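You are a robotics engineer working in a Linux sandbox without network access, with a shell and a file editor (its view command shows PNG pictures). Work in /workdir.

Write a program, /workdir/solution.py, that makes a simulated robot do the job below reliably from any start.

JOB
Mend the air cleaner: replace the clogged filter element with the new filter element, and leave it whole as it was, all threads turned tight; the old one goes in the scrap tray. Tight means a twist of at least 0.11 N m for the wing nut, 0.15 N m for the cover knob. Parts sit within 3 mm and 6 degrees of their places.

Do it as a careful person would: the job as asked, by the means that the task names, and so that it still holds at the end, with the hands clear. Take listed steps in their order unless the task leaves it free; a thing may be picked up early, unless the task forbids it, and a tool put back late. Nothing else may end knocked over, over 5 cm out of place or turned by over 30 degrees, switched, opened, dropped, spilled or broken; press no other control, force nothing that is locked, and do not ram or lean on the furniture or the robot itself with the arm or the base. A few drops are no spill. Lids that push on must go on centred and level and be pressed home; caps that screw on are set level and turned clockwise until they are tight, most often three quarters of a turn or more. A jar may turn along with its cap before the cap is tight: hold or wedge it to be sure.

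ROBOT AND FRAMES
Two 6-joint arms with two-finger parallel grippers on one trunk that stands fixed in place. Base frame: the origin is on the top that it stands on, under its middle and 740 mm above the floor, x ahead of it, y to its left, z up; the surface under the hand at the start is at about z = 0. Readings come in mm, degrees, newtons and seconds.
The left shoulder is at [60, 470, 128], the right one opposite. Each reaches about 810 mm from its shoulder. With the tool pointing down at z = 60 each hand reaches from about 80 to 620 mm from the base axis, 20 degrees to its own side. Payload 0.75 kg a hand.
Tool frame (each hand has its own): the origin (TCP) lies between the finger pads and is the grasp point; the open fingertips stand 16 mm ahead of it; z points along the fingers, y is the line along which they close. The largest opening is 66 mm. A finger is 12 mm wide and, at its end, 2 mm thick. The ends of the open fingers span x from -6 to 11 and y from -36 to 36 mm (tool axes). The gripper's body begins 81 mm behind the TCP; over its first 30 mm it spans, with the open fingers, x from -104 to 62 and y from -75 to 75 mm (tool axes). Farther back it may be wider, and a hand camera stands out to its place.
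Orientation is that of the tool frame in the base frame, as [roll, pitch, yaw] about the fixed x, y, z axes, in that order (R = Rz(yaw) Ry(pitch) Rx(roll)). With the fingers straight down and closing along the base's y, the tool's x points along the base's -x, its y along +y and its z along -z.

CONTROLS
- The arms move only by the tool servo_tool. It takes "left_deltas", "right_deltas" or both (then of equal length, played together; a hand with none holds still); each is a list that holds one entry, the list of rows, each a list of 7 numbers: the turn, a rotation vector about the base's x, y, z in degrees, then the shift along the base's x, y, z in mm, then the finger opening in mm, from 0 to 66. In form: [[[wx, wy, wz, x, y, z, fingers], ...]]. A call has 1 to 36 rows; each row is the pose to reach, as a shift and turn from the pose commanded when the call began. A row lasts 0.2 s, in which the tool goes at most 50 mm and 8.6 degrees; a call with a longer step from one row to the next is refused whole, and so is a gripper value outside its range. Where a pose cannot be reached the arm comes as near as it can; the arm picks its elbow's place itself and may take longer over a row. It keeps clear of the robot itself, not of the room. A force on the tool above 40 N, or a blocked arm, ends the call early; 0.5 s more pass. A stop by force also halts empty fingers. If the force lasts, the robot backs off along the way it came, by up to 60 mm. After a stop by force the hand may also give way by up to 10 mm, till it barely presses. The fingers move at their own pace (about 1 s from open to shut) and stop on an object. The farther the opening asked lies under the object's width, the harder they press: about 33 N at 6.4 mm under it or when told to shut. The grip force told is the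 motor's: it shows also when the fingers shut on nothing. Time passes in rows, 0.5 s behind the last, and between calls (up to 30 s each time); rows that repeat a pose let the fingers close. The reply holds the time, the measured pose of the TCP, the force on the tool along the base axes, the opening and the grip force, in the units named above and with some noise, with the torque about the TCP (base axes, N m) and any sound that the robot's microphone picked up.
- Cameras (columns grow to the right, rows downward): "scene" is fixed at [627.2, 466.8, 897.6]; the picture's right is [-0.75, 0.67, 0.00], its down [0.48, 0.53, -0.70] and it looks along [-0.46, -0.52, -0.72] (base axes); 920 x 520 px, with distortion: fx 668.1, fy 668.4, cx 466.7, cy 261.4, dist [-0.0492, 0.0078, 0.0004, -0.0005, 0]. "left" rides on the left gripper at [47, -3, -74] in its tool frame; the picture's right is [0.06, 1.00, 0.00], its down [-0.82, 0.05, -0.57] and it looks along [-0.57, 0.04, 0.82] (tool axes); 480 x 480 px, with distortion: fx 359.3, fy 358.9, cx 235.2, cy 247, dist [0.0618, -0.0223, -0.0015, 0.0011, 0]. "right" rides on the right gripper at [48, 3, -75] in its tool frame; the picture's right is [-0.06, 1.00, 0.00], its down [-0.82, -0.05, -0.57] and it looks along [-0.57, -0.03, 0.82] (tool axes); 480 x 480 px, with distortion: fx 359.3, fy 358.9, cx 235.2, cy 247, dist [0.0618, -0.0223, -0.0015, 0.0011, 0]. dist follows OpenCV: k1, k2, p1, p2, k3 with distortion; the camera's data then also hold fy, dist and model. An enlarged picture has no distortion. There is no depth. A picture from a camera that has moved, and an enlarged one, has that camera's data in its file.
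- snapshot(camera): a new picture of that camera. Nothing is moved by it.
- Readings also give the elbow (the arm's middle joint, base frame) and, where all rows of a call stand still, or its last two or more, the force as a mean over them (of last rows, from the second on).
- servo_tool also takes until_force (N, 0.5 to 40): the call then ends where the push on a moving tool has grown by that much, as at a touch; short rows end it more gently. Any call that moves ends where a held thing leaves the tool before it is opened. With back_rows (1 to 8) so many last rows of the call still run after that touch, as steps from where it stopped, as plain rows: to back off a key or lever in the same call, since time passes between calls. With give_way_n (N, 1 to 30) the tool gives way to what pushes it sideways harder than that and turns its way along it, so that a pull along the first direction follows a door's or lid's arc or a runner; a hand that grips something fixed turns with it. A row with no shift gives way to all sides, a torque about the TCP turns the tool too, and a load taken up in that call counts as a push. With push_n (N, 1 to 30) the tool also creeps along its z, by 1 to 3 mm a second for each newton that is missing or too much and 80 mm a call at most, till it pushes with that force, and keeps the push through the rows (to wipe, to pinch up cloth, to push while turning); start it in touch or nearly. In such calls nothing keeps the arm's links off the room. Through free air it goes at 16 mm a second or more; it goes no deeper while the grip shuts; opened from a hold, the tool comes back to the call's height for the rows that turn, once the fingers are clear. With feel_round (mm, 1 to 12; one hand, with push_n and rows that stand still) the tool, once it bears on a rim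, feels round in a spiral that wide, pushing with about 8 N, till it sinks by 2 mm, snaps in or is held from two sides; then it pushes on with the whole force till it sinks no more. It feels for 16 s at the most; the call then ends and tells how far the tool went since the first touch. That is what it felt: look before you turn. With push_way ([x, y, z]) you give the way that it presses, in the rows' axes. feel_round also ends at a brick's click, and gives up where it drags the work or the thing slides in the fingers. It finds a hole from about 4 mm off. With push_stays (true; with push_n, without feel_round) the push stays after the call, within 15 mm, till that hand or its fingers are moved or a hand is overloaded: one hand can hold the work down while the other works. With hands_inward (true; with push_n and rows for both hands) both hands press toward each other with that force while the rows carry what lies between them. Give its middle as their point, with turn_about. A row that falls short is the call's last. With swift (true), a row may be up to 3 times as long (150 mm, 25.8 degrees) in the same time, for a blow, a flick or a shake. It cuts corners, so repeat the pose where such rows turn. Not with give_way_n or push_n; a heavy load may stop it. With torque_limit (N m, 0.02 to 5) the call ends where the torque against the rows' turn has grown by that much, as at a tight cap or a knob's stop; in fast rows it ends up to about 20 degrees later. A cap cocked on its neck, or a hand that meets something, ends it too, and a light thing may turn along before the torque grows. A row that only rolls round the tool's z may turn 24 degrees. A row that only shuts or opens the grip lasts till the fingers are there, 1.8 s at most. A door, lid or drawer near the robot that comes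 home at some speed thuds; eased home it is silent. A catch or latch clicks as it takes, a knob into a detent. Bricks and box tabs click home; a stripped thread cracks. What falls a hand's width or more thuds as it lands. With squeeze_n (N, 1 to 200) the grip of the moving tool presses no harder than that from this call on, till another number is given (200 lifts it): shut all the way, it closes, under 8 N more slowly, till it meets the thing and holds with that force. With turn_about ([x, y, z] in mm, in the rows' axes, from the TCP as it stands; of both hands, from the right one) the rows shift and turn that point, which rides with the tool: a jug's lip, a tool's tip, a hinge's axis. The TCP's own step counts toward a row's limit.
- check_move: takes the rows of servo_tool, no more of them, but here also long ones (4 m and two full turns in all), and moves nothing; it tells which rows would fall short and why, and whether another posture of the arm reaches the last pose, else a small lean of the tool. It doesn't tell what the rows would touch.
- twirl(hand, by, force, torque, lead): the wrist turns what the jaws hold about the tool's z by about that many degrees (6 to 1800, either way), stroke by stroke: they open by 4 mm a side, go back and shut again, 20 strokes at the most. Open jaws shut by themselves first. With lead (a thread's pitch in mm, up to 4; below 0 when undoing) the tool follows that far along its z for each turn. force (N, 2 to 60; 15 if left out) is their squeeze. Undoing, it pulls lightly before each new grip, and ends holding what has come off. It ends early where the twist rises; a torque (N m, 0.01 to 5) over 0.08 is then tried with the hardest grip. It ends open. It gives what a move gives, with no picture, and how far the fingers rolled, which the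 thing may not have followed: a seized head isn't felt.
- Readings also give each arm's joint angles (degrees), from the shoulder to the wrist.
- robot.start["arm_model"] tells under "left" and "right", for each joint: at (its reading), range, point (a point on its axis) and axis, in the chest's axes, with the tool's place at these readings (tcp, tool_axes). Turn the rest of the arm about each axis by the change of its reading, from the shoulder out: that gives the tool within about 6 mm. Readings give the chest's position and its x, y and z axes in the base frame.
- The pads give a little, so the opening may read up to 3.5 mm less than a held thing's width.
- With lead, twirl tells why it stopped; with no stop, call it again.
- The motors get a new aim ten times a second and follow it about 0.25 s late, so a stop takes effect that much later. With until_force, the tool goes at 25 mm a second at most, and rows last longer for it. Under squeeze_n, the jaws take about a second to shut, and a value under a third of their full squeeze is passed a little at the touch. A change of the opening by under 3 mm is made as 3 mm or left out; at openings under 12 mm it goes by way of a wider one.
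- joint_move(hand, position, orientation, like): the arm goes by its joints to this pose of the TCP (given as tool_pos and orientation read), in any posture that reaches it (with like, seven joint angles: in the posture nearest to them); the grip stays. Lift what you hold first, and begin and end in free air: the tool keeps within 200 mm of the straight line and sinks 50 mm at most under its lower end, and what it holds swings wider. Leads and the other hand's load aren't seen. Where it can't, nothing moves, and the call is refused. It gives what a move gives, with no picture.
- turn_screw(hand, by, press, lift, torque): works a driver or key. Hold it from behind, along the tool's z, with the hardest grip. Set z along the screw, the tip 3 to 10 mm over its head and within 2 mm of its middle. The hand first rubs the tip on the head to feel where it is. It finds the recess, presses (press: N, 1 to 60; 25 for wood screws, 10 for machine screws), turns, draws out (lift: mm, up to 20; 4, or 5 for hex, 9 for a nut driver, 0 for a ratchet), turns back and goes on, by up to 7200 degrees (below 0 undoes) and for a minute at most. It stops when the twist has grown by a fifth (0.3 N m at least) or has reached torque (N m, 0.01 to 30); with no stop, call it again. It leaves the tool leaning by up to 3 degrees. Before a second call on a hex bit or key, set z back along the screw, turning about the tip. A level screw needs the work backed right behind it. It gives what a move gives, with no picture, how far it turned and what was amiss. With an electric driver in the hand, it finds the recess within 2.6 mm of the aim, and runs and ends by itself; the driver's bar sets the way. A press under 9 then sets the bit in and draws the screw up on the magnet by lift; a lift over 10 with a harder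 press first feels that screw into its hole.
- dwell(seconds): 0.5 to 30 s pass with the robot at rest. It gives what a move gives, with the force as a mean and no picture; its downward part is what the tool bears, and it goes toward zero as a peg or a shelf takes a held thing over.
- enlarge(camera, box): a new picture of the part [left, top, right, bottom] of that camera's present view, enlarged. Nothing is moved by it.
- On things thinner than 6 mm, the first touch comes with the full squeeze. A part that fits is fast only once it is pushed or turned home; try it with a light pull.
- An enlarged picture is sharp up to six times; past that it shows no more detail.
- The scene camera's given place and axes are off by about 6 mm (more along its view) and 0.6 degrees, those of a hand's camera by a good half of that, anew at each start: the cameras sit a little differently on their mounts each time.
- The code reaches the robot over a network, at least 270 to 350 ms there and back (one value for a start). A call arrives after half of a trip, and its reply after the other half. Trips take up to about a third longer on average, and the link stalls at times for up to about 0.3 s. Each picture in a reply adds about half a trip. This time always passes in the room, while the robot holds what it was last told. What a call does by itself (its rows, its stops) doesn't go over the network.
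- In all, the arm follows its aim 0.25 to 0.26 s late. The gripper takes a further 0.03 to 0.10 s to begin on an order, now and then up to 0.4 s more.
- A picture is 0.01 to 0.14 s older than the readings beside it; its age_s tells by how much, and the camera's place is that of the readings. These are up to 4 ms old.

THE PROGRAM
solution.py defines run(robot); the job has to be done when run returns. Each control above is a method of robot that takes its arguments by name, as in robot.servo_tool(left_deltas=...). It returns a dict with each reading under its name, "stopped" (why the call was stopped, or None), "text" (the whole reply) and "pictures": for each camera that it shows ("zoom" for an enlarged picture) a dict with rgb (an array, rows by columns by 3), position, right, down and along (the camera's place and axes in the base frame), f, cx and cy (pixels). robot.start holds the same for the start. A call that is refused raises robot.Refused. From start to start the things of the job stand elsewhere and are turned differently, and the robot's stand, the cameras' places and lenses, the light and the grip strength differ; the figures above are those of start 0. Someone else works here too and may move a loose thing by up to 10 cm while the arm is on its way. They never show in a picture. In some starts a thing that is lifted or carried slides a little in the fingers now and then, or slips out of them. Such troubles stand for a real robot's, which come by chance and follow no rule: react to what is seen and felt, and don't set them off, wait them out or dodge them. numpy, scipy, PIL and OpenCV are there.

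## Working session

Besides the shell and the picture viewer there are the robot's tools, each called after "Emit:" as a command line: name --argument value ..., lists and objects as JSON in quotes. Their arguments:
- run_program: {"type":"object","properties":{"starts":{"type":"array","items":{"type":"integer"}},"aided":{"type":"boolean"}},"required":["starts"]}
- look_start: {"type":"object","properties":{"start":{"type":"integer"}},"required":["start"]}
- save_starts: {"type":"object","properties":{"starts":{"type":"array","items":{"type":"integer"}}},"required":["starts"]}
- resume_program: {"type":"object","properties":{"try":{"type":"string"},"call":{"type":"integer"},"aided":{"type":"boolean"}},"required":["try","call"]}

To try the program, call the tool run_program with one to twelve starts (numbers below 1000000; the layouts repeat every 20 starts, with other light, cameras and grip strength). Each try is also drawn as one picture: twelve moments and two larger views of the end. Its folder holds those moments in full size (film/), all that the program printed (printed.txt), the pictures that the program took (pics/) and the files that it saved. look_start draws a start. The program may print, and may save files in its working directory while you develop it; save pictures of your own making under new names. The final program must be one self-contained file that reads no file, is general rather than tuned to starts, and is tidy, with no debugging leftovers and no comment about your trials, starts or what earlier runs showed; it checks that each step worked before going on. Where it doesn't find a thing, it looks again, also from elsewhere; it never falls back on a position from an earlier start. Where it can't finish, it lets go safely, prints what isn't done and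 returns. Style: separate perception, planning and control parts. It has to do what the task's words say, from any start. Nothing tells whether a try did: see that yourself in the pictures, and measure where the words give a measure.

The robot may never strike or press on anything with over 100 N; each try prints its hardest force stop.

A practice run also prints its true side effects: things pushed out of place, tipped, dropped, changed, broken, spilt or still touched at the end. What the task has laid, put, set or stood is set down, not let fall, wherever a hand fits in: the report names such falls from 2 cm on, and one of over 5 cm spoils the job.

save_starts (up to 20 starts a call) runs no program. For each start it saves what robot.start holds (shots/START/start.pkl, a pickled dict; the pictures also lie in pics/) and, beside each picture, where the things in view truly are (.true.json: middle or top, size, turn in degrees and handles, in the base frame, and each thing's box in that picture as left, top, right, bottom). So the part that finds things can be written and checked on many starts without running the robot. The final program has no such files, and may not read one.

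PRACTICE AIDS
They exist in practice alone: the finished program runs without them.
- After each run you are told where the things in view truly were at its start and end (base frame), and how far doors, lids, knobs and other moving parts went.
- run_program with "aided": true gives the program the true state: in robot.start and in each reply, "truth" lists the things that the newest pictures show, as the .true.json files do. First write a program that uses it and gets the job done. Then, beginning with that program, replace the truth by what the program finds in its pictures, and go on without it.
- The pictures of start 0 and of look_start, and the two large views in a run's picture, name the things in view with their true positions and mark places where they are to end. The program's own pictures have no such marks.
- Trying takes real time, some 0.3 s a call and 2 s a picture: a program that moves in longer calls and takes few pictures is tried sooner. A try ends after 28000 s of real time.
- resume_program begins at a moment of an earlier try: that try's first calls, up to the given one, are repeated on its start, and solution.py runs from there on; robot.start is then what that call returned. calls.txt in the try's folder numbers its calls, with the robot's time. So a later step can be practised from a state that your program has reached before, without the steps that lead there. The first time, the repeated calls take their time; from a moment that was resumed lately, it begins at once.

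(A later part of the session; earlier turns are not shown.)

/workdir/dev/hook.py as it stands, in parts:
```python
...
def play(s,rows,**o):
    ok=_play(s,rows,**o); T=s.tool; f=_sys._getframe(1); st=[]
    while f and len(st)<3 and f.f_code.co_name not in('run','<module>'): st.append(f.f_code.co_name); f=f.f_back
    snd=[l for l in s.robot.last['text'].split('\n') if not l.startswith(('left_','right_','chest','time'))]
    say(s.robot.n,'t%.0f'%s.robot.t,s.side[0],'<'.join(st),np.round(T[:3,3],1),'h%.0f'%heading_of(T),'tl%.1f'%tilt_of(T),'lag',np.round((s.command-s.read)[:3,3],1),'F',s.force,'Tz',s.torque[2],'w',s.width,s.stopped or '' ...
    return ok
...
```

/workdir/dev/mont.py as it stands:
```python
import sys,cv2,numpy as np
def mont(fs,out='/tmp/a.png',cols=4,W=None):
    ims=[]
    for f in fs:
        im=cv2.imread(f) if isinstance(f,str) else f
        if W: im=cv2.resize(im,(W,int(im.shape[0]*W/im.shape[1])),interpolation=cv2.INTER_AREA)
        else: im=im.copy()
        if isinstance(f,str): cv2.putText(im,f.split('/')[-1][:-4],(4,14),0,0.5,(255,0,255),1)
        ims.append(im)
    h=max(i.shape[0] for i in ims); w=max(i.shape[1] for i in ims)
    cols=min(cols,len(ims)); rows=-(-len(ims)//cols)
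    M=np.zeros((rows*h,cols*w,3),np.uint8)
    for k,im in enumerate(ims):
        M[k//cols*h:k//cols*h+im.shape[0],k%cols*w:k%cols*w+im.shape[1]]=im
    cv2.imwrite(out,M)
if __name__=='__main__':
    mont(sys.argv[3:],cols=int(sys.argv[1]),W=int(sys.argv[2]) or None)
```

```bash
cd /workdir; sed -i "s/ and 'stopped' not in x\]/ and 'stopped' not in x and 'joints allow' not in x]/" dev/hook.py; sed -n 75,400p runs/016_start4/dev.txt | sed "s/\['.*joints allow[^]]*\]//" | cut -c1-190 | awk 'NR%2==0' | head -130; cat dev/dv.py
```

```text
65 t122 l step<glide<unscrew [179.9 21.4 151.3] h60 tl0.7 lag [ 5.5 -1. 24.3] F [ 0.9 -7.5 -17.6] Tz 0.05 w 30.6  ["left joints allow a turn about the tool's z of: [300.0, -40.0]"]
67 t124 l step<park [182.9 22.5 169.6] h58 tl0.9 lag [ 0.1 -0.3 6.3] F [-0.8 4. -5.7] Tz 0.01 w 0.0  ["left joints allow a turn about the tool's z of: [300.0, -40.0]"]
69 t130 l travel<park [280.3 28.3 158.9] h-90 tl1.2 lag [ 0.6 0.6 -3.6] F [-0.5 0.7 2.2] Tz -0.03 w 0.0  ["left joints allow a turn about the tool's z of: [140.0, -200.0]"]
71 t132 l step<hover<park [279.5 29. 61.3] h-90 tl1.6 lag [ 0.7 1. -5.5] F [ 0.6 -1.4 4.6] Tz 0.03 w 0.0  ["left joints allow a turn about the tool's z of: [140.0, -200.0]"]
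73 t134 l step<glide<park [280.3 29.4 45.8] h-90 tl0.2 lag [ 1.7 0.9 -4.4] F [ 0.8 -3. 2.7] Tz 0.0 w 0.0  ["left joints allow a turn about the tool's z of: [140.0, -200.0]"]
74 t137 l grip<park [281.1 30.3 44.3] h-90 tl0.2 lag [ 0.9 -0. -2.9] F [ 0.9 -2.2 2.4] Tz -0.04 w 52.3  ["left joints allow a turn about the tool's z of: [140.0, -200.0]"]
TRUE cover knob [180.0, 20.0, 127.0] yaw 83.0 tilt 0 [116.0, 138.0]
78 t143 l travel<off [180.1 18.1 149.3] h-90 tl2.5 lag [0.5 0.7 5.7] F [ 3.1 -15.6 2.3] Tz -0.06 w 66.0  ["left joints allow a turn about the tool's z of: [150.0, -190.0]"]
80 t145 l step<hover<off [179.8 18.6 137.6] h-90 tl2.2 lag [0.7 0.4 1.3] F [ 2.2 -10.2 2.1] Tz 0.0 w 66.0  ["left joints allow a turn about the tool's z of: [150.0, -190.0]"]
83 t147 l step<glide<off [180.6 18.9 124.2] h-90 tl0.3 lag [0.6 0.9 2.6] F [ 2.2 -10.9 2.5] Tz -0.01 w 66.0  ["left joints allow a turn about the tool's z of: [150.0, -190.0]"]
85 t149 l step<glide<off [180. 20.1 112.4] h-90 tl0.2 lag [ 0.9 0.3 -1.2] F [ 1.9 -6.1 3.3] Tz 0.02 w 66.0  ["left joints allow a turn about the tool's z of: [150.0, -190.0]"]
86 t151 l grip<off [180.1 20.5 112. ] h-90 tl0.1 lag [ 0.7 -0.1 -0.8] F [ 0.5 -5. 4.8] Tz 0.04 w 51.2  ["left joints allow a turn about the tool's z of: [150.0, -190.0]"]
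89 t154 l step<glide<off [180.4 19.8 118.4] h-90 tl0.9 lag [0. 0. 0.] F [ 0.9 -6.2 2.7] Tz 0.02 w 51.2 stopped in row 2 (left hand): the force on the tool passed its limit at 44 N (the readi
90 t156 l step<park<off [180. 20.7 117.5] h-90 tl2.7 lag [0. 0. 0.] F [ 1.8 -8.4 1.9] Tz 0.01 w 51.2 stopped in row 4 (left hand): the force on the tool passed its limit at 50 N (the reading
92 t158 l travel<park<off [182.3 45.5 120.7] h-92 tl4.4 lag [0. 0. 0.] F [-3.5 15.3 4.3] Tz -0.16 w 36.7 stopped in row 3 (left hand): the force on the tool passed its limit at 40 N (the rea
94 t161 l step<hover<park [207.7 104. 108.7] h-91 tl4.2 lag [-0.4 1.1 -5.2] F [ 0.9 -1. 4.7] Tz 0.01 w 0.0  ["left joints allow a turn about the tool's z of: [150.0, -200.0]", 'stops so far:
96 t167 l step<glide<park [299.2 309.2 97.9] h-90 tl1.4 lag [ 0.3 2.1 -5.5] F [ 4. -3.1 2.9] Tz -0.04 w 0.0  ["left joints allow a turn about the tool's z of: [110.0, -230.0]", 'stops so far
98 t169 l step<glide<park [300.8 310. 83. ] h-89 tl1.7 lag [-1.1 2.2 -6.6] F [ 1.5 -0.9 4.6] Tz -0.02 w 0.0  ["left joints allow a turn about the tool's z of: [110.0, -230.0]", 'stops so far
100 t171 l step<glide<park [300. 310.4 75. ] h-89 tl1.7 lag [-1.1 1.4 -6.3] F [0.8 0.2 4.5] Tz -0.03 w 0.0  ["left joints allow a turn about the tool's z of: [110.0, -230.0]", 'stops so far:
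down 0.0 -4.334325972900558
103 t176 l step<park<off [303.6 306.4 137.6] h-90 tl2.1 lag [0.7 0.5 3.1] F [ 0. -0.8 -5.2] Tz -0.03 w 65.9  ["left joints allow a turn about the tool's z of: [110.0, -230.0]", 'stops so far
105 t177 l step<park<off [303.1 306.5 159.2] h-90 tl2.1 lag [1.3 0.1 3.7] F [ 0.2 -0.1 -6.1] Tz 0.0 w 65.9  ["left joints allow a turn about the tool's z of: [110.0, -230.0]", 'stops so far:
107 t181 l travel<hover<unscrew [179.6 17.1 149. ] h-90 tl0.9 lag [ 1. 1.8 -4.2] F [ 0.5 -2.7 4. ] Tz -0.02 w 49.9  ["left joints allow a turn about the tool's z of: [150.0, -190.0]", 'stops
109 t183 l step<hover<unscrew [180.5 19.4 136.3] h-90 tl0.1 lag [-0. 2. -4.] F [0.2 0.8 2.5] Tz 0.0 w 49.9  ["left joints allow a turn about the tool's z of: [150.0, -190.0]", 'stops so far:
112 t186 l step<glide<unscrew [182.1 19. 127.8] h-90 tl0.3 lag [ -2.8 2.3 -11.5] F [ 2.8 -4.2 16.5] Tz -0.06 w 50.1  ["left joints allow a turn about the tool's z of: [150.0, -190.0]", 'stop
115 t195 l unscrew [177.5 18.9 130.7] h59 tl0.2 lag [ 0.7 4.8 -13.9] F [-1.3 6.2 10.2] Tz -0.18 w 32.1  ["left joints allow a turn about the tool's z of: [310.0, -40.0]", 'stops so far: 3, t
off [ 1.19 7.41 -26.37]
118 t206 l unscrew [182.2 25.9 131.3] h58 tl1.7 lag [ -4.2 -2.2 -13.8] F [-2.4 17.9 12. ] Tz -0.28 w 31.8  ["left joints allow a turn about the tool's z of: [310.0, -40.0]", 'stops so far: 3
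off [ 3.33 -1.39 -27.74]
121 t214 l unscrew [178.3 20.7 130.8] h59 tl0.6 lag [ -0.2 3. -12.8] F [-2. 8.4 9.2] Tz -0.06 w 32.4  ["left joints allow a turn about the tool's z of: [300.0, -40.0]", 'stops so far: 3, the
off [ 3.31 0.41 -27.09]
124 t221 l unscrew [175.2 15.8 130.3] h58 tl0.2 lag [ 3. 8. -11.7] F [ 1.2 -4.2 7.4] Tz -0.09 w 31.6  ["left joints allow a turn about the tool's z of: [300.0, -40.0]", 'stops so far: 3, the
off [ 3.62 -0.27 -26.61]
127 t228 l unscrew [169.7 8.6 129.7] h55 tl1.2 lag [ 8.8 15.2 -10.6] F [ 1.7 -13.7 4.1] Tz -0.6 w 27.0  ["left joints allow a turn about the tool's z of: [300.0, -40.0]", 'stops so far: 3, t
off [ 2.81 0. -25.84]
130 t235 l unscrew [177.6 19.4 131.4] h59 tl0.9 lag [ 0.5 4.3 -11.4] F [-0.7 5. 8.3] Tz -0.04 w 32.3  ["left joints allow a turn about the tool's z of: [300.0, -40.0]", 'stops so far: 3, the
off [ 2.65 -0.97 -25.46]
133 t243 l unscrew [177.6 19.2 131. ] h59 tl0.7 lag [ 0.5 4.5 -10.5] F [-1.3 1.1 8.6] Tz -0.02 w 34.2  ["left joints allow a turn about the tool's z of: [300.0, -40.0]", 'stops so far: 3, th
off [ 2.14 -0.58 -24.9 ]
136 t250 l unscrew [177.6 19.1 130.8] h59 tl0.6 lag [ 0.5 4.6 -9.6] F [-0.1 1.1 6. ] Tz -0.02 w 33.0  ["left joints allow a turn about the tool's z of: [300.0, -40.0]", 'stops so far: 3, the
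pull 1410 0.0
140 t258 l travel<unscrew [182. 17.6 134.6] h-90 tl1.0 lag [-1.4 1.5 9.3] F [ 4.3 -15.3 1.5] Tz -0.01 w 33.0  ["left joints allow a turn about the tool's z of: [150.0, -190.0]", 'stops so fa
TRUE wing nut [180.0, 20.0, 93.0] yaw -90.0 tilt 0 [84.0, 102.0]
144 t262 l travel<hover<park [279.9 90.2 61.5] h-90 tl0.7 lag [ 0.2 0.3 -5.2] F [ 0.5 -1.5 3.4] Tz 0.0 w 33.0  ["left joints allow a turn about the tool's z of: [140.0, -200.0]", 'stops so f
146 t265 l step<hover<park [279.9 90.6 48.5] h-90 tl0.2 lag [ 0.1 0.1 -5.4] F [ 1.2 -1.4 3.4] Tz 0.03 w 33.0  ["left joints allow a turn about the tool's z of: [140.0, -200.0]", 'stops so fa
148 t267 l step<glide<park [280. 90.3 32. ] h-90 tl0.2 lag [-0. 0.3 -4.9] F [ 1. -1.4 3.5] Tz 0.05 w 33.0  ["left joints allow a turn about the tool's z of: [140.0, -200.0]", 'stops so far: 
150 t269 l step<glide<park [279.8 90.3 18.1] h-90 tl0.2 lag [ 0.3 0.4 -5. ] F [ 1.3 -2.9 4.1] Tz 0.04 w 33.0  ["left joints allow a turn about the tool's z of: [140.0, -200.0]", 'stops so fa
152 t271 l step<glide<park [279.9 90.2 15. ] h-90 tl0.2 lag [ 0.5 -0. -5.2] F [0. 1. 9.6] Tz 0.02 w 33.0  ["left joints allow a turn about the tool's z of: [140.0, -200.0]", 'stops so far: 3
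154 t273 l step<glide<park [279.9 90.2 15. ] h-90 tl0.2 lag [ 0.7 -0.4 -6.9] F [-0.9 1.7 11.1] Tz 0.01 w 33.0  ["left joints allow a turn about the tool's z of: [140.0, -200.0]", 'stops so f
down 0.8479336344880206 -3.1520663655119794
157 t278 l step<park [282.8 86.2 73.6] h-90 tl0.3 lag [ 1.6 -4.3 11.1] F [-0.2 -1.7 -7. ] Tz -0.03 w 50.0  ["left joints allow a turn about the tool's z of: [140.0, -200.0]", 'stops so far: 
160 t282 l travel<off [178.5 21.4 153.5] h-90 tl0.3 lag [ 2.2 -2.6 1.3] F [-3.3 11.6 -3. ] Tz 0.02 w 53.0  ["left joints allow a turn about the tool's z of: [150.0, -190.0]", 'stops so far: 
162 t284 l step<hover<off [179.6 18. 142.5] h-90 tl0.8 lag [ 1. 1. -3.9] F [ 0. -2. 4.9] Tz 0.01 w 53.0  ["left joints allow a turn about the tool's z of: [150.0, -190.0]", 'stops so far: 3,
165 t287 l step<glide<off [181.2 19. 130.6] h-90 tl0.1 lag [-0.6 0.7 -4.4] F [ 0. -2.5 4.9] Tz 0.01 w 53.0  ["left joints allow a turn about the tool's z of: [150.0, -190.0]", 'stops so far:
167 t290 l step<glide<off [179.9 18.6 117.8] h-90 tl0.6 lag [-0.3 2.5 -7.6] F [ 0.8 -5.6 9.3] Tz -0.09 w 53.8  ["left joints allow a turn about the tool's z of: [160.0, -190.0]", 'stops so f
169 t292 l step<glide<off [180.4 19.9 105.9] h-90 tl0.7 lag [ -1. 3.4 -11.7] F [ 0.9 -3. 11. ] Tz -0.11 w 53.7  ["left joints allow a turn about the tool's z of: [160.0, -190.0]", 'stops so 
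170 t294 l grip<off [180.5 20.1 103.4] h-90 tl0.9 lag [-1.1 3.2 -9.2] F [ 1.3 -7.5 14.5] Tz -0.01 w 52.3  ["left joints allow a turn about the tool's z of: [160.0, -190.0]", 'stops so far: 3
173 t297 l step<glide<off [180.2 18.8 122.6] h-90 tl0.0 lag [-1.1 -2.5 14.4] F [ 1.1 -1.3 -7.7] Tz -0.03 w 52.2  ["left joints allow a turn about the tool's z of: [160.0, -190.0]", 'stops so
175 t299 l step<glide<off [180.1 19.8 138.6] h-90 tl0.1 lag [-1.4 -2.1 14.6] F [-0.2 -0.7 -6.3] Tz 0.0 w 52.2  ["left joints allow a turn about the tool's z of: [150.0, -190.0]", 'stops so f
177 t301 l step<glide<off [180.4 19.5 141.7] h-90 tl0.0 lag [-2.2 -1. 14.3] F [ 0.7 -0.3 -7. ] Tz 0.02 w 52.2  ["left joints allow a turn about the tool's z of: [150.0, -190.0]", 'stops so f
178 t302 l step<park<off [180.2 20.3 148.7] h-90 tl0.1 lag [-2. -1.9 14.5] F [ 0.5 -1.5 -6.8] Tz -0.03 w 52.2  ["left joints allow a turn about the tool's z of: [150.0, -190.0]", 'stops so f
181 t306 l travel<hover<park [277.8 131.1 85.3] h-91 tl5.4 lag [ 2.6 19.5 -30.1] F [-1.4 -7. 30.3] Tz 0.02 w 51.9  ["left joints allow a turn about the tool's z of: [140.0, -210.0]", 'stops 
183 t309 l step<hover<park [279. 136.3 69.4] h-90 tl3.9 lag [0. 0. 0.] F [0.9 0.6 0.7] Tz -0.01 w 51.6 stopped in row 3 (left hand): the force on the tool passed its limit at 41 N (the readi
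down 56.60908474984929 52.60908474984929
186 t314 l step<park<off [279.9 136.9 119.8] h-90 tl3.8 lag [ 1.5 -0. 9.9] F [ 1.3 -0.1 -5.8] Tz -0.01 w 51.8  ["left joints allow a turn about the tool's z of: [140.0, -210.0]", 'stops so f
189 t318 l travel<off [179.5 20.4 153.7] h-91 tl0.5 lag [ 1.2 -1.5 1.1] F [-3.3 12.9 -4.4] Tz -0.02 w 43.8  ["left joints allow a turn about the tool's z of: [150.0, -190.0]", 'stops so far:
191 t320 l step<hover<off [180.8 17.3 143.1] h-90 tl1.0 lag [-0.2 1.7 -4.5] F [ 0.4 -1.6 4.3] Tz 0.0 w 43.8  ["left joints allow a turn about the tool's z of: [150.0, -190.0]", 'stops so far
194 t322 l step<glide<off [180.7 19.1 129.7] h-90 tl0.1 lag [-0.6 1.3 -4.1] F [ 0.7 -1.7 4.5] Tz -0.02 w 43.8  ["left joints allow a turn about the tool's z of: [150.0, -190.0]", 'stops so f
196 t325 l step<glide<off [180.1 20.9 113.2] h-90 tl0.1 lag [-1.3 0.9 -3.5] F [ 0.8 -1.9 4.4] Tz -0.01 w 43.8  ["left joints allow a turn about the tool's z of: [160.0, -190.0]", 'stops so f
198 t327 l step<glide<off [180.1 20.1 97.7] h-90 tl0.1 lag [-1.7 0.9 -4. ] F [ 1.4 -2.2 4. ] Tz -0.02 w 43.8  ["left joints allow a turn about the tool's z of: [160.0, -190.0]", 'stops so fa
200 t329 l step<glide<off [180.1 20.1 90.7] h-89 tl0.1 lag [-1.8 0.4 -3.3] F [ 0. -0.9 3.2] Tz 0.01 w 43.8  ["left joints allow a turn about the tool's z of: [160.0, -190.0]", 'stops so far:
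201 t330 l grip<off [180.3 20. 89.6] h-89 tl0.3 lag [-2. 0.5 -2.2] F [ 2.4 -5.1 5.7] Tz 0.02 w 34.3  ["left joints allow a turn about the tool's z of: [160.0, -190.0]", 'stops so far: 4, the
lift 39.16003273086635
206 t338 l travel<park<off [221.4 166.7 146.3] h-90 tl0.2 lag [-0.8 2.9 -1.4] F [ 4.2 -9.4 1.6] Tz 0.01 w 0.0  ["left joints allow a turn about the tool's z of: [140.0, -200.0]", 'stops so f
208 t340 l step<hover<park [219.1 170.7 57.2] h-90 tl1.1 lag [ 0.8 0.3 -6.8] F [ 0.9 -2.1 4.7] Tz 0.0 w 0.0  ["left joints allow a turn about the tool's z of: [140.0, -200.0]", 'stops so far
210 t342 l step<glide<park [219.8 170.2 38.7] h-90 tl0.3 lag [ 2.5 -1.7 -4.8] F [-1.1 2. 3. ] Tz 0.0 w 0.0  ["left joints allow a turn about the tool's z of: [140.0, -200.0]", 'stops so far:
212 t344 l step<glide<park [220.9 169.6 25.6] h-90 tl0.1 lag [-0.1 1. -7.7] F [ 0.6 -1.9 4.7] Tz 0.0 w 0.0  ["left joints allow a turn about the tool's z of: [140.0, -200.0]", 'stops so far:
214 t346 l step<glide<park [220.2 170.4 16. ] h-90 tl0.1 lag [-0.5 0.4 -7.8] F [ 1.8 -0.5 4.5] Tz 0.04 w 0.0  ["left joints allow a turn about the tool's z of: [140.0, -200.0]", 'stops so fa
216 t348 l step<glide<park [220.2 170.4 15.9] h-90 tl0.0 lag [ -0.9 -0.3 -10.6] F [-0.4 1.1 12.8] Tz 0.07 w 0.0  ["left joints allow a turn about the tool's z of: [140.0, -200.0]", 'stops so
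down 1.4311603275756717 -2.5688396724243283
219 t353 l step<park<off [220.4 164.8 73.6] h-90 tl0.3 lag [ 1.9 -3.9 3.9] F [ 1. 0. -6.2] Tz 0.01 w 44.4  ["left joints allow a turn about the tool's z of: [140.0, -200.0]", 'stops so far: 
221 t356 l step<park<off [222.2 159.4 160.4] h-91 tl0.4 lag [-0.2 0.2 3.5] F [ 0.6 -1.1 -6.1] Tz -0.05 w 44.4  ["left joints allow a turn about the tool's z of: [140.0, -200.0]", 'stops so f
223 t359 l travel<hover<off [181.8 18.8 153.2] h-90 tl1.0 lag [-1.2 -0. -7.6] F [ 0.9 -2.2 4.6] Tz 0.0 w 66.0  ["left joints allow a turn about the tool's z of: [150.0, -190.0]", 'stops so f
225 t361 l step<hover<off [180.8 19.3 136.7] h-90 tl0.1 lag [-1.8 1.3 -6.2] F [ 0.5 -1. 2.5] Tz 0.04 w 66.0  ["left joints allow a turn about the tool's z of: [150.0, -190.0]", 'stops so far
228 t364 l step<glide<off [179.8 21.1 120.2] h-90 tl0.4 lag [-1.3 -0.2 -5.6] F [ 2. -2.1 3.7] Tz 0.03 w 66.0  ["left joints allow a turn about the tool's z of: [150.0, -190.0]", 'stops so fa
230 t366 l step<glide<off [180. 19.3 104.5] h-90 tl0.3 lag [-1.2 0.7 -5.9] F [ 0.5 -1.9 4.4] Tz 0.05 w 66.0  ["left joints allow a turn about the tool's z of: [160.0, -190.0]", 'stops so far
232 t368 l step<glide<off [179.5 20.4 88.8] h-90 tl0.3 lag [-0.4 0.1 -6.2] F [ 0.3 -2.6 4.1] Tz 0.03 w 66.0  ["left joints allow a turn about the tool's z of: [160.0, -190.0]", 'stops so far
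234 t370 l step<glide<off [179.5 19.8 73.3] h-90 tl0.3 lag [ 0.7 0.6 -6.7] F [ 0.3 -2.8 4.3] Tz 0.01 w 66.0  ["left joints allow a turn about the tool's z of: [160.0, -190.0]", 'stops so far
236 t372 l step<glide<off [179.5 20. 63.9] h-90 tl0.4 lag [ 1.4 1.1 -6.9] F [ 0.3 -1.4 3.9] Tz 0.03 w 66.0  ["left joints allow a turn about the tool's z of: [160.0, -190.0]", 'stops so far:
glide 0.0
240 t377 l step<glide<off [180.7 18.7 72.1] h-89 tl0.6 lag [ 2.3 -4.6 13.7] F [-0.1 2.1 -8.1] Tz 0.02 w 57.5  ["left joints allow a turn about the tool's z of: [160.0, -190.0]", 'stops so fa
242 t379 l step<glide<off [180.9 18.9 97.8] h-89 tl0.2 lag [ 0.6 -2.4 11.9] F [-0.1 -0.9 -7. ] Tz 0.0 w 57.4  ["left joints allow a turn about the tool's z of: [150.0, -190.0]", 'stops so fa
244 t382 l step<glide<off [180.1 18.5 123. ] h-90 tl0.2 lag [-0.3 -1.2 10.7] F [ 0.3 -1.1 -6.3] Tz -0.02 w 57.4  ["left joints allow a turn about the tool's z of: [150.0, -190.0]", 'stops so
246 t384 l step<glide<off [180. 19.6 144.8] h-90 tl0.2 lag [-0.4 -0.1 12.9] F [ 0.7 -2.4 -5.8] Tz -0.04 w 57.4  ["left joints allow a turn about the tool's z of: [150.0, -190.0]", 'stops so 
248 t386 l step<glide<off [180. 20. 158.7] h-90 tl0.2 lag [-0.7 0.3 11.9] F [-0.3 -1.3 -6.3] Tz 0.03 w 57.4  ["left joints allow a turn about the tool's z of: [150.0, -190.0]", 'stops so far
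lift 0.0
TRUE foam sleeve [179.0, 20.0, 151.0] yaw -91.0 tilt 1 [134.0, 169.0]
253 t392 l travel<hover<park [ 69. 149.9 84.3] h-90 tl1.1 lag [ 1.3 0.7 -9.5] F [-0.1 -1.3 4.8] Tz 0.02 w 57.4  ["left joints allow a turn about the tool's z of: [170.0, -170.0]", 'stops so 
255 t395 l step<hover<park [ 70.7 150.7 65.2] h-90 tl0.1 lag [ 0.7 0.1 -8.1] F [-0.4 0.7 2.1] Tz -0.02 w 57.4  ["left joints allow a turn about the tool's z of: [170.0, -170.0]", 'stops so f
257 t397 l step<glide<park [ 70.4 149.6 49.8] h-90 tl0.2 lag [ 0. 1.3 -8.6] F [ 0.3 -2.3 5.3] Tz 0.04 w 57.4  ["left joints allow a turn about the tool's z of: [170.0, -170.0]", 'stops so fa
259 t399 l step<glide<park [ 69.5 149.9 36.5] h-90 tl0.2 lag [ 1. 1. -9.1] F [-0.4 -1.6 4. ] Tz 0.08 w 57.4  ["left joints allow a turn about the tool's z of: [170.0, -170.0]", 'stops so far
261 t401 l step<glide<park [ 69.8 149.5 34.2] h-90 tl0.3 lag [ 1.7 1.6 -11.5] F [-0.1 -1.5 10.5] Tz 0.0 w 57.6  ["left joints allow a turn about the tool's z of: [170.0, -170.0]", 'stops so 
down 0.0 -4.311631453380116
264 t405 l step<park<off [ 71.5 146.4 92.1] h-90 tl0.5 lag [-0.6 -3.7 2.1] F [ 0.1 -1.3 -5.8] Tz 0.01 w 66.0  ["left joints allow a turn about the tool's z of: [170.0, -170.0]", 'stops so fa
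266 t408 l step<park<off [ 71.6 143.1 158.2] h-91 tl0.6 lag [-1.3 -1.3 3.8] F [-0.8 -0.5 -6.1] Tz 0.02 w 66.0  ["left joints allow a turn about the tool's z of: [170.0, -180.0]", 'stops so f
268 t411 l travel<hover<off [181.9 20.1 151.7] h-90 tl0.9 lag [-1.3 -1.3 -6. ] F [ 0.8 -2. 3.4] Tz 0.0 w 62.0  ["left joints allow a turn about the tool's z of: [150.0, -190.0]", 'stops so f
270 t413 l step<hover<off [181.3 19.4 136.3] h-90 tl0.1 lag [-2.6 -0.2 -4.5] F [-1. 5.2 -0.3] Tz -0.02 w 62.0  ["left joints allow a turn about the tool's z of: [150.0, -190.0]", 'stops so f
273 t416 l step<glide<off [179.9 19.8 121.9] h-90 tl0.2 lag [-2.3 0.5 -6.1] F [ 0.6 -2.3 5.5] Tz 0.01 w 62.0  ["left joints allow a turn about the tool's z of: [150.0, -190.0]", 'stops so fa
275 t418 l step<glide<off [179.6 20.4 107. ] h-90 tl0.1 lag [-1.8 1. -7.1] F [ 0.4 -1.3 4.6] Tz 0.02 w 62.0  ["left joints allow a turn about the tool's z of: [160.0, -190.0]", 'stops so far
277 t420 l step<glide<off [179.6 19.9 90.6] h-90 tl0.1 lag [-0.7 0.6 -6.7] F [ 0. -2.6 4.7] Tz 0.01 w 62.0  ["left joints allow a turn about the tool's z of: [160.0, -190.0]", 'stops so far:
279 t422 l step<glide<off [179.3 20. 77. ] h-90 tl0.1 lag [ 0.4 1.1 -6.4] F [-0.5 -1.8 3.3] Tz 0.02 w 62.0  ["left joints allow a turn about the tool's z of: [160.0, -190.0]", 'stops so far:
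281 t424 l step<glide<off [179.5 20.1 74.5] h-90 tl0.2 lag [ 1.4 1.2 -6.7] F [ 0. -1.7 3.6] Tz 0.01 w 62.0  ["left joints allow a turn about the tool's z of: [160.0, -190.0]", 'stops so far:
282 t426 l grip<off [180.2 20.4 72.2] h-90 tl0.3 lag [ 0.7 0.9 -4.4] F [ 0.7 -4.8 4.2] Tz 0.02 w 44.6  ["left joints allow a turn about the tool's z of: [160.0, -190.0]", 'stops so far: 4, t
285 t430 l step<glide<off [179.6 14.8 102.1] h-90 tl0.5 lag [0. 0. 0.] F [-0.6 2.4 0.3] Tz 0.04 w 14.9 stopped in row 2 (left hand): the held thing left the tool; the commanded pose is now t
286 t432 l step<park<off [180.1 13.5 129.4] h-90 tl0.2 lag [0. 0. 0.] F [-2.6 6. -0.1] Tz 0.03 w 5.4 stopped in row 4 (left hand): the held thing left the tool; the commanded pose is now the
288 t434 l travel<park<off [250.1 -35.1 158.6] h-90 tl0.3 lag [0. 0. 0.] F [ 6. -13.9 4.3] Tz 0.02 w 0.4 stopped in row 3 (left hand): the held thing left the tool; the commanded pose is now
290 t437 l step<hover<park [294.1 -66. 88. ] h-90 tl0.6 lag [ 7.1 -6.9 6.8] F [ 7.2 -18.7 -1.5] Tz -0.02 w 0.4  ["left joints allow a turn about the tool's z of: [150.0, -200.0]", 'stops so 
292 t440 l step<glide<park [299.3 -70. 85.7] h-90 tl1.6 lag [ 8.9 -8.2 -9. ] F [-2.9 8.1 1.6] Tz 0.04 w 0.4  ["left joints allow a turn about the tool's z of: [0.0, 0.0]", 'stops so far: 4, 
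294 t442 l step<glide<park [299.9 -68.2 53.5] h-90 tl0.3 lag [ 7.9 -8.9 7.3] F [ 11. -24.8 0.2] Tz -0.01 w 0.4  ["left joints allow a turn about the tool's z of: [150.0, -200.0]", 'stops so 
down 9.649678597022948 5.649678597022948
297 t446 l step<park<off [300.2 -68.5 74.6] h-90 tl0.5 lag [ 7.6 -10. 29.7] F [-3.9 9.7 -1. ] Tz 0.0 w 62.4  ", 'stops so far: 4, the hardest at 50 N']
300 t450 l travel [248.1 30.1 63.2] h-79 tl6.9 lag [0. 0. 0.] F [-2.4 10.5 -1.9] Tz -0.07 w 62.3 stopped in row 5 (left hand): the force on the tool passed its limit at 40 N (the readings ar
304 t455 l travel [155.4 35.9 154.8] h-41 tl0.7 lag [ 2.3 2.3 -1. ] F [-2.6 11.5 -4.1] Tz 0.0 w 62.0  ["left joints allow a turn about the tool's z of: [210.0, -130.0]", 'stops so far: 5, th
"""dev helpers on top of src"""
import sys,glob,json,pickle,os
sys.path.insert(0,'/workdir/dev')
for f in sorted(glob.glob('/workdir/src/[a-y]_*.py')): exec(compile(open(f).read(),f,'exec'),globals())
np.set_printoptions(precision=2, suppress=True, linewidth=200)
from mont import mont
def pic(f):
    d=json.load(open(f[:-4]+'.json')); d['rgb']=cv2.imread(f)[:,:,::-1].copy(); return d
def overlay(view,pieces,hidden=None,S=2,reach=3,box=None):
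    im=cv2.resize(np.clip(view.rgb,0,255).astype(np.uint8)[:,:,::-1].copy(),None,fx=S,fy=S,interpolation=cv2.INTER_CUBIC)
    hidden=np.zeros_like(view.outside) if hidden is None else hidden
    e=visible_edges(view,pieces,[k for k,p in enumerate(pieces) if p.colour],hidden)
    if len(e.piece):
        o=edge_offsets(view,pieces,e,reach)
        for p,n,d in zip(e.pixel,e.normal,o):
            q=lambda x: tuple(np.round(((x+.5)*S-.5)*8).astype(int))
            if np.isfinite(d): cv2.line(im,q(p),q(p+n*d*4),(0,255,255),1,cv2.LINE_AA,3)
            cv2.circle(im,q(p),8,(255,0,255) if np.isfinite(d) else (255,255,0),-1,cv2.LINE_AA,3)
    if box is not None: im=im[box[1]*S:box[3]*S,box[0]*S:box[2]*S]
    return im
def bundle(items,make,p0,sp,spv,rounds=(6,3,2,2),verbose=True):
    """items: list of (view,ctx,hidden); make(p,ctx,v)->pieces. Shared p, per-view v."""
    p0=np.array(p0,float); p=p0.copy(); sp=np.array(sp,float); spv=np.array(spv,float); V=[np.zeros(len(spv)) for _ in items]; n=len(p)
    for reach in rounds:
        H=np.diag(sp**-2.); g=-(p-p0)/sp**2; st=[]
        for k,(view,ctx,hid) in enumerate(items):
            hid=np.zeros_like(view.outside) if hid is None else hid
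            f=fit_outlines(view,lambda v:make(p,ctx,v),spv,(20,12,8,4,reach) if reach==rounds[0] else (reach,),hid,V[k]); V[k]=f.values; st.append(f)
            if f.count<20: continue
            P=make(p,ctx,V[k]); e=visible_edges(view,P,[k for k,x in enumerate(P) if x.colour],hid); o=edge_offsets(view,P,e,reach); s=np.isfinite(o)
            first=np.cumsum([0]+[len(x.points) for x in P])[e.piece]
            def out(x):
                c=view.pixels(np.vstack([q.points for q in make(x[:n],ctx,x[n:])])); sh=e.share[:,None]
                return np.sum((c[first+e.start]*(1-sh)+c[first+e.end]*sh-e.pixel)*e.normal,1)[s]
            x=np.r_[p,V[k]]; J=np.array([out(x+.02*d)/.02 for d in np.eye(len(x))]).T; w=1/(1+(o[s]/(reach/3))**2)**2
            A=J.T*w@J; b=J.T*w@o[s]; A[n:,n:]+=np.diag(spv**-2.); b[n:]-=V[k]/spv**2
            Ai=np.linalg.inv(A[n:,n:]); H+=A[:n,:n]-A[:n,n:]@Ai@A[n:,:n]; g+=b[:n]-A[:n,n:]@Ai@b[n:]
        p=p+np.linalg.solve(H,g)
        if verbose: print('p',p,'err %.3f sup %.2f'%(np.median([f.error for f in st]),np.median([f.support for f in st])))
    if verbose: print('sd',np.sqrt(np.diag(np.linalg.inv(H))))
    return p,V,st
def toolpose(r,side): return pose(r[side+'_tool_pos'],Rotation.from_euler('xyz',r[side+'_orientation'],degrees=True).as_matrix())
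```

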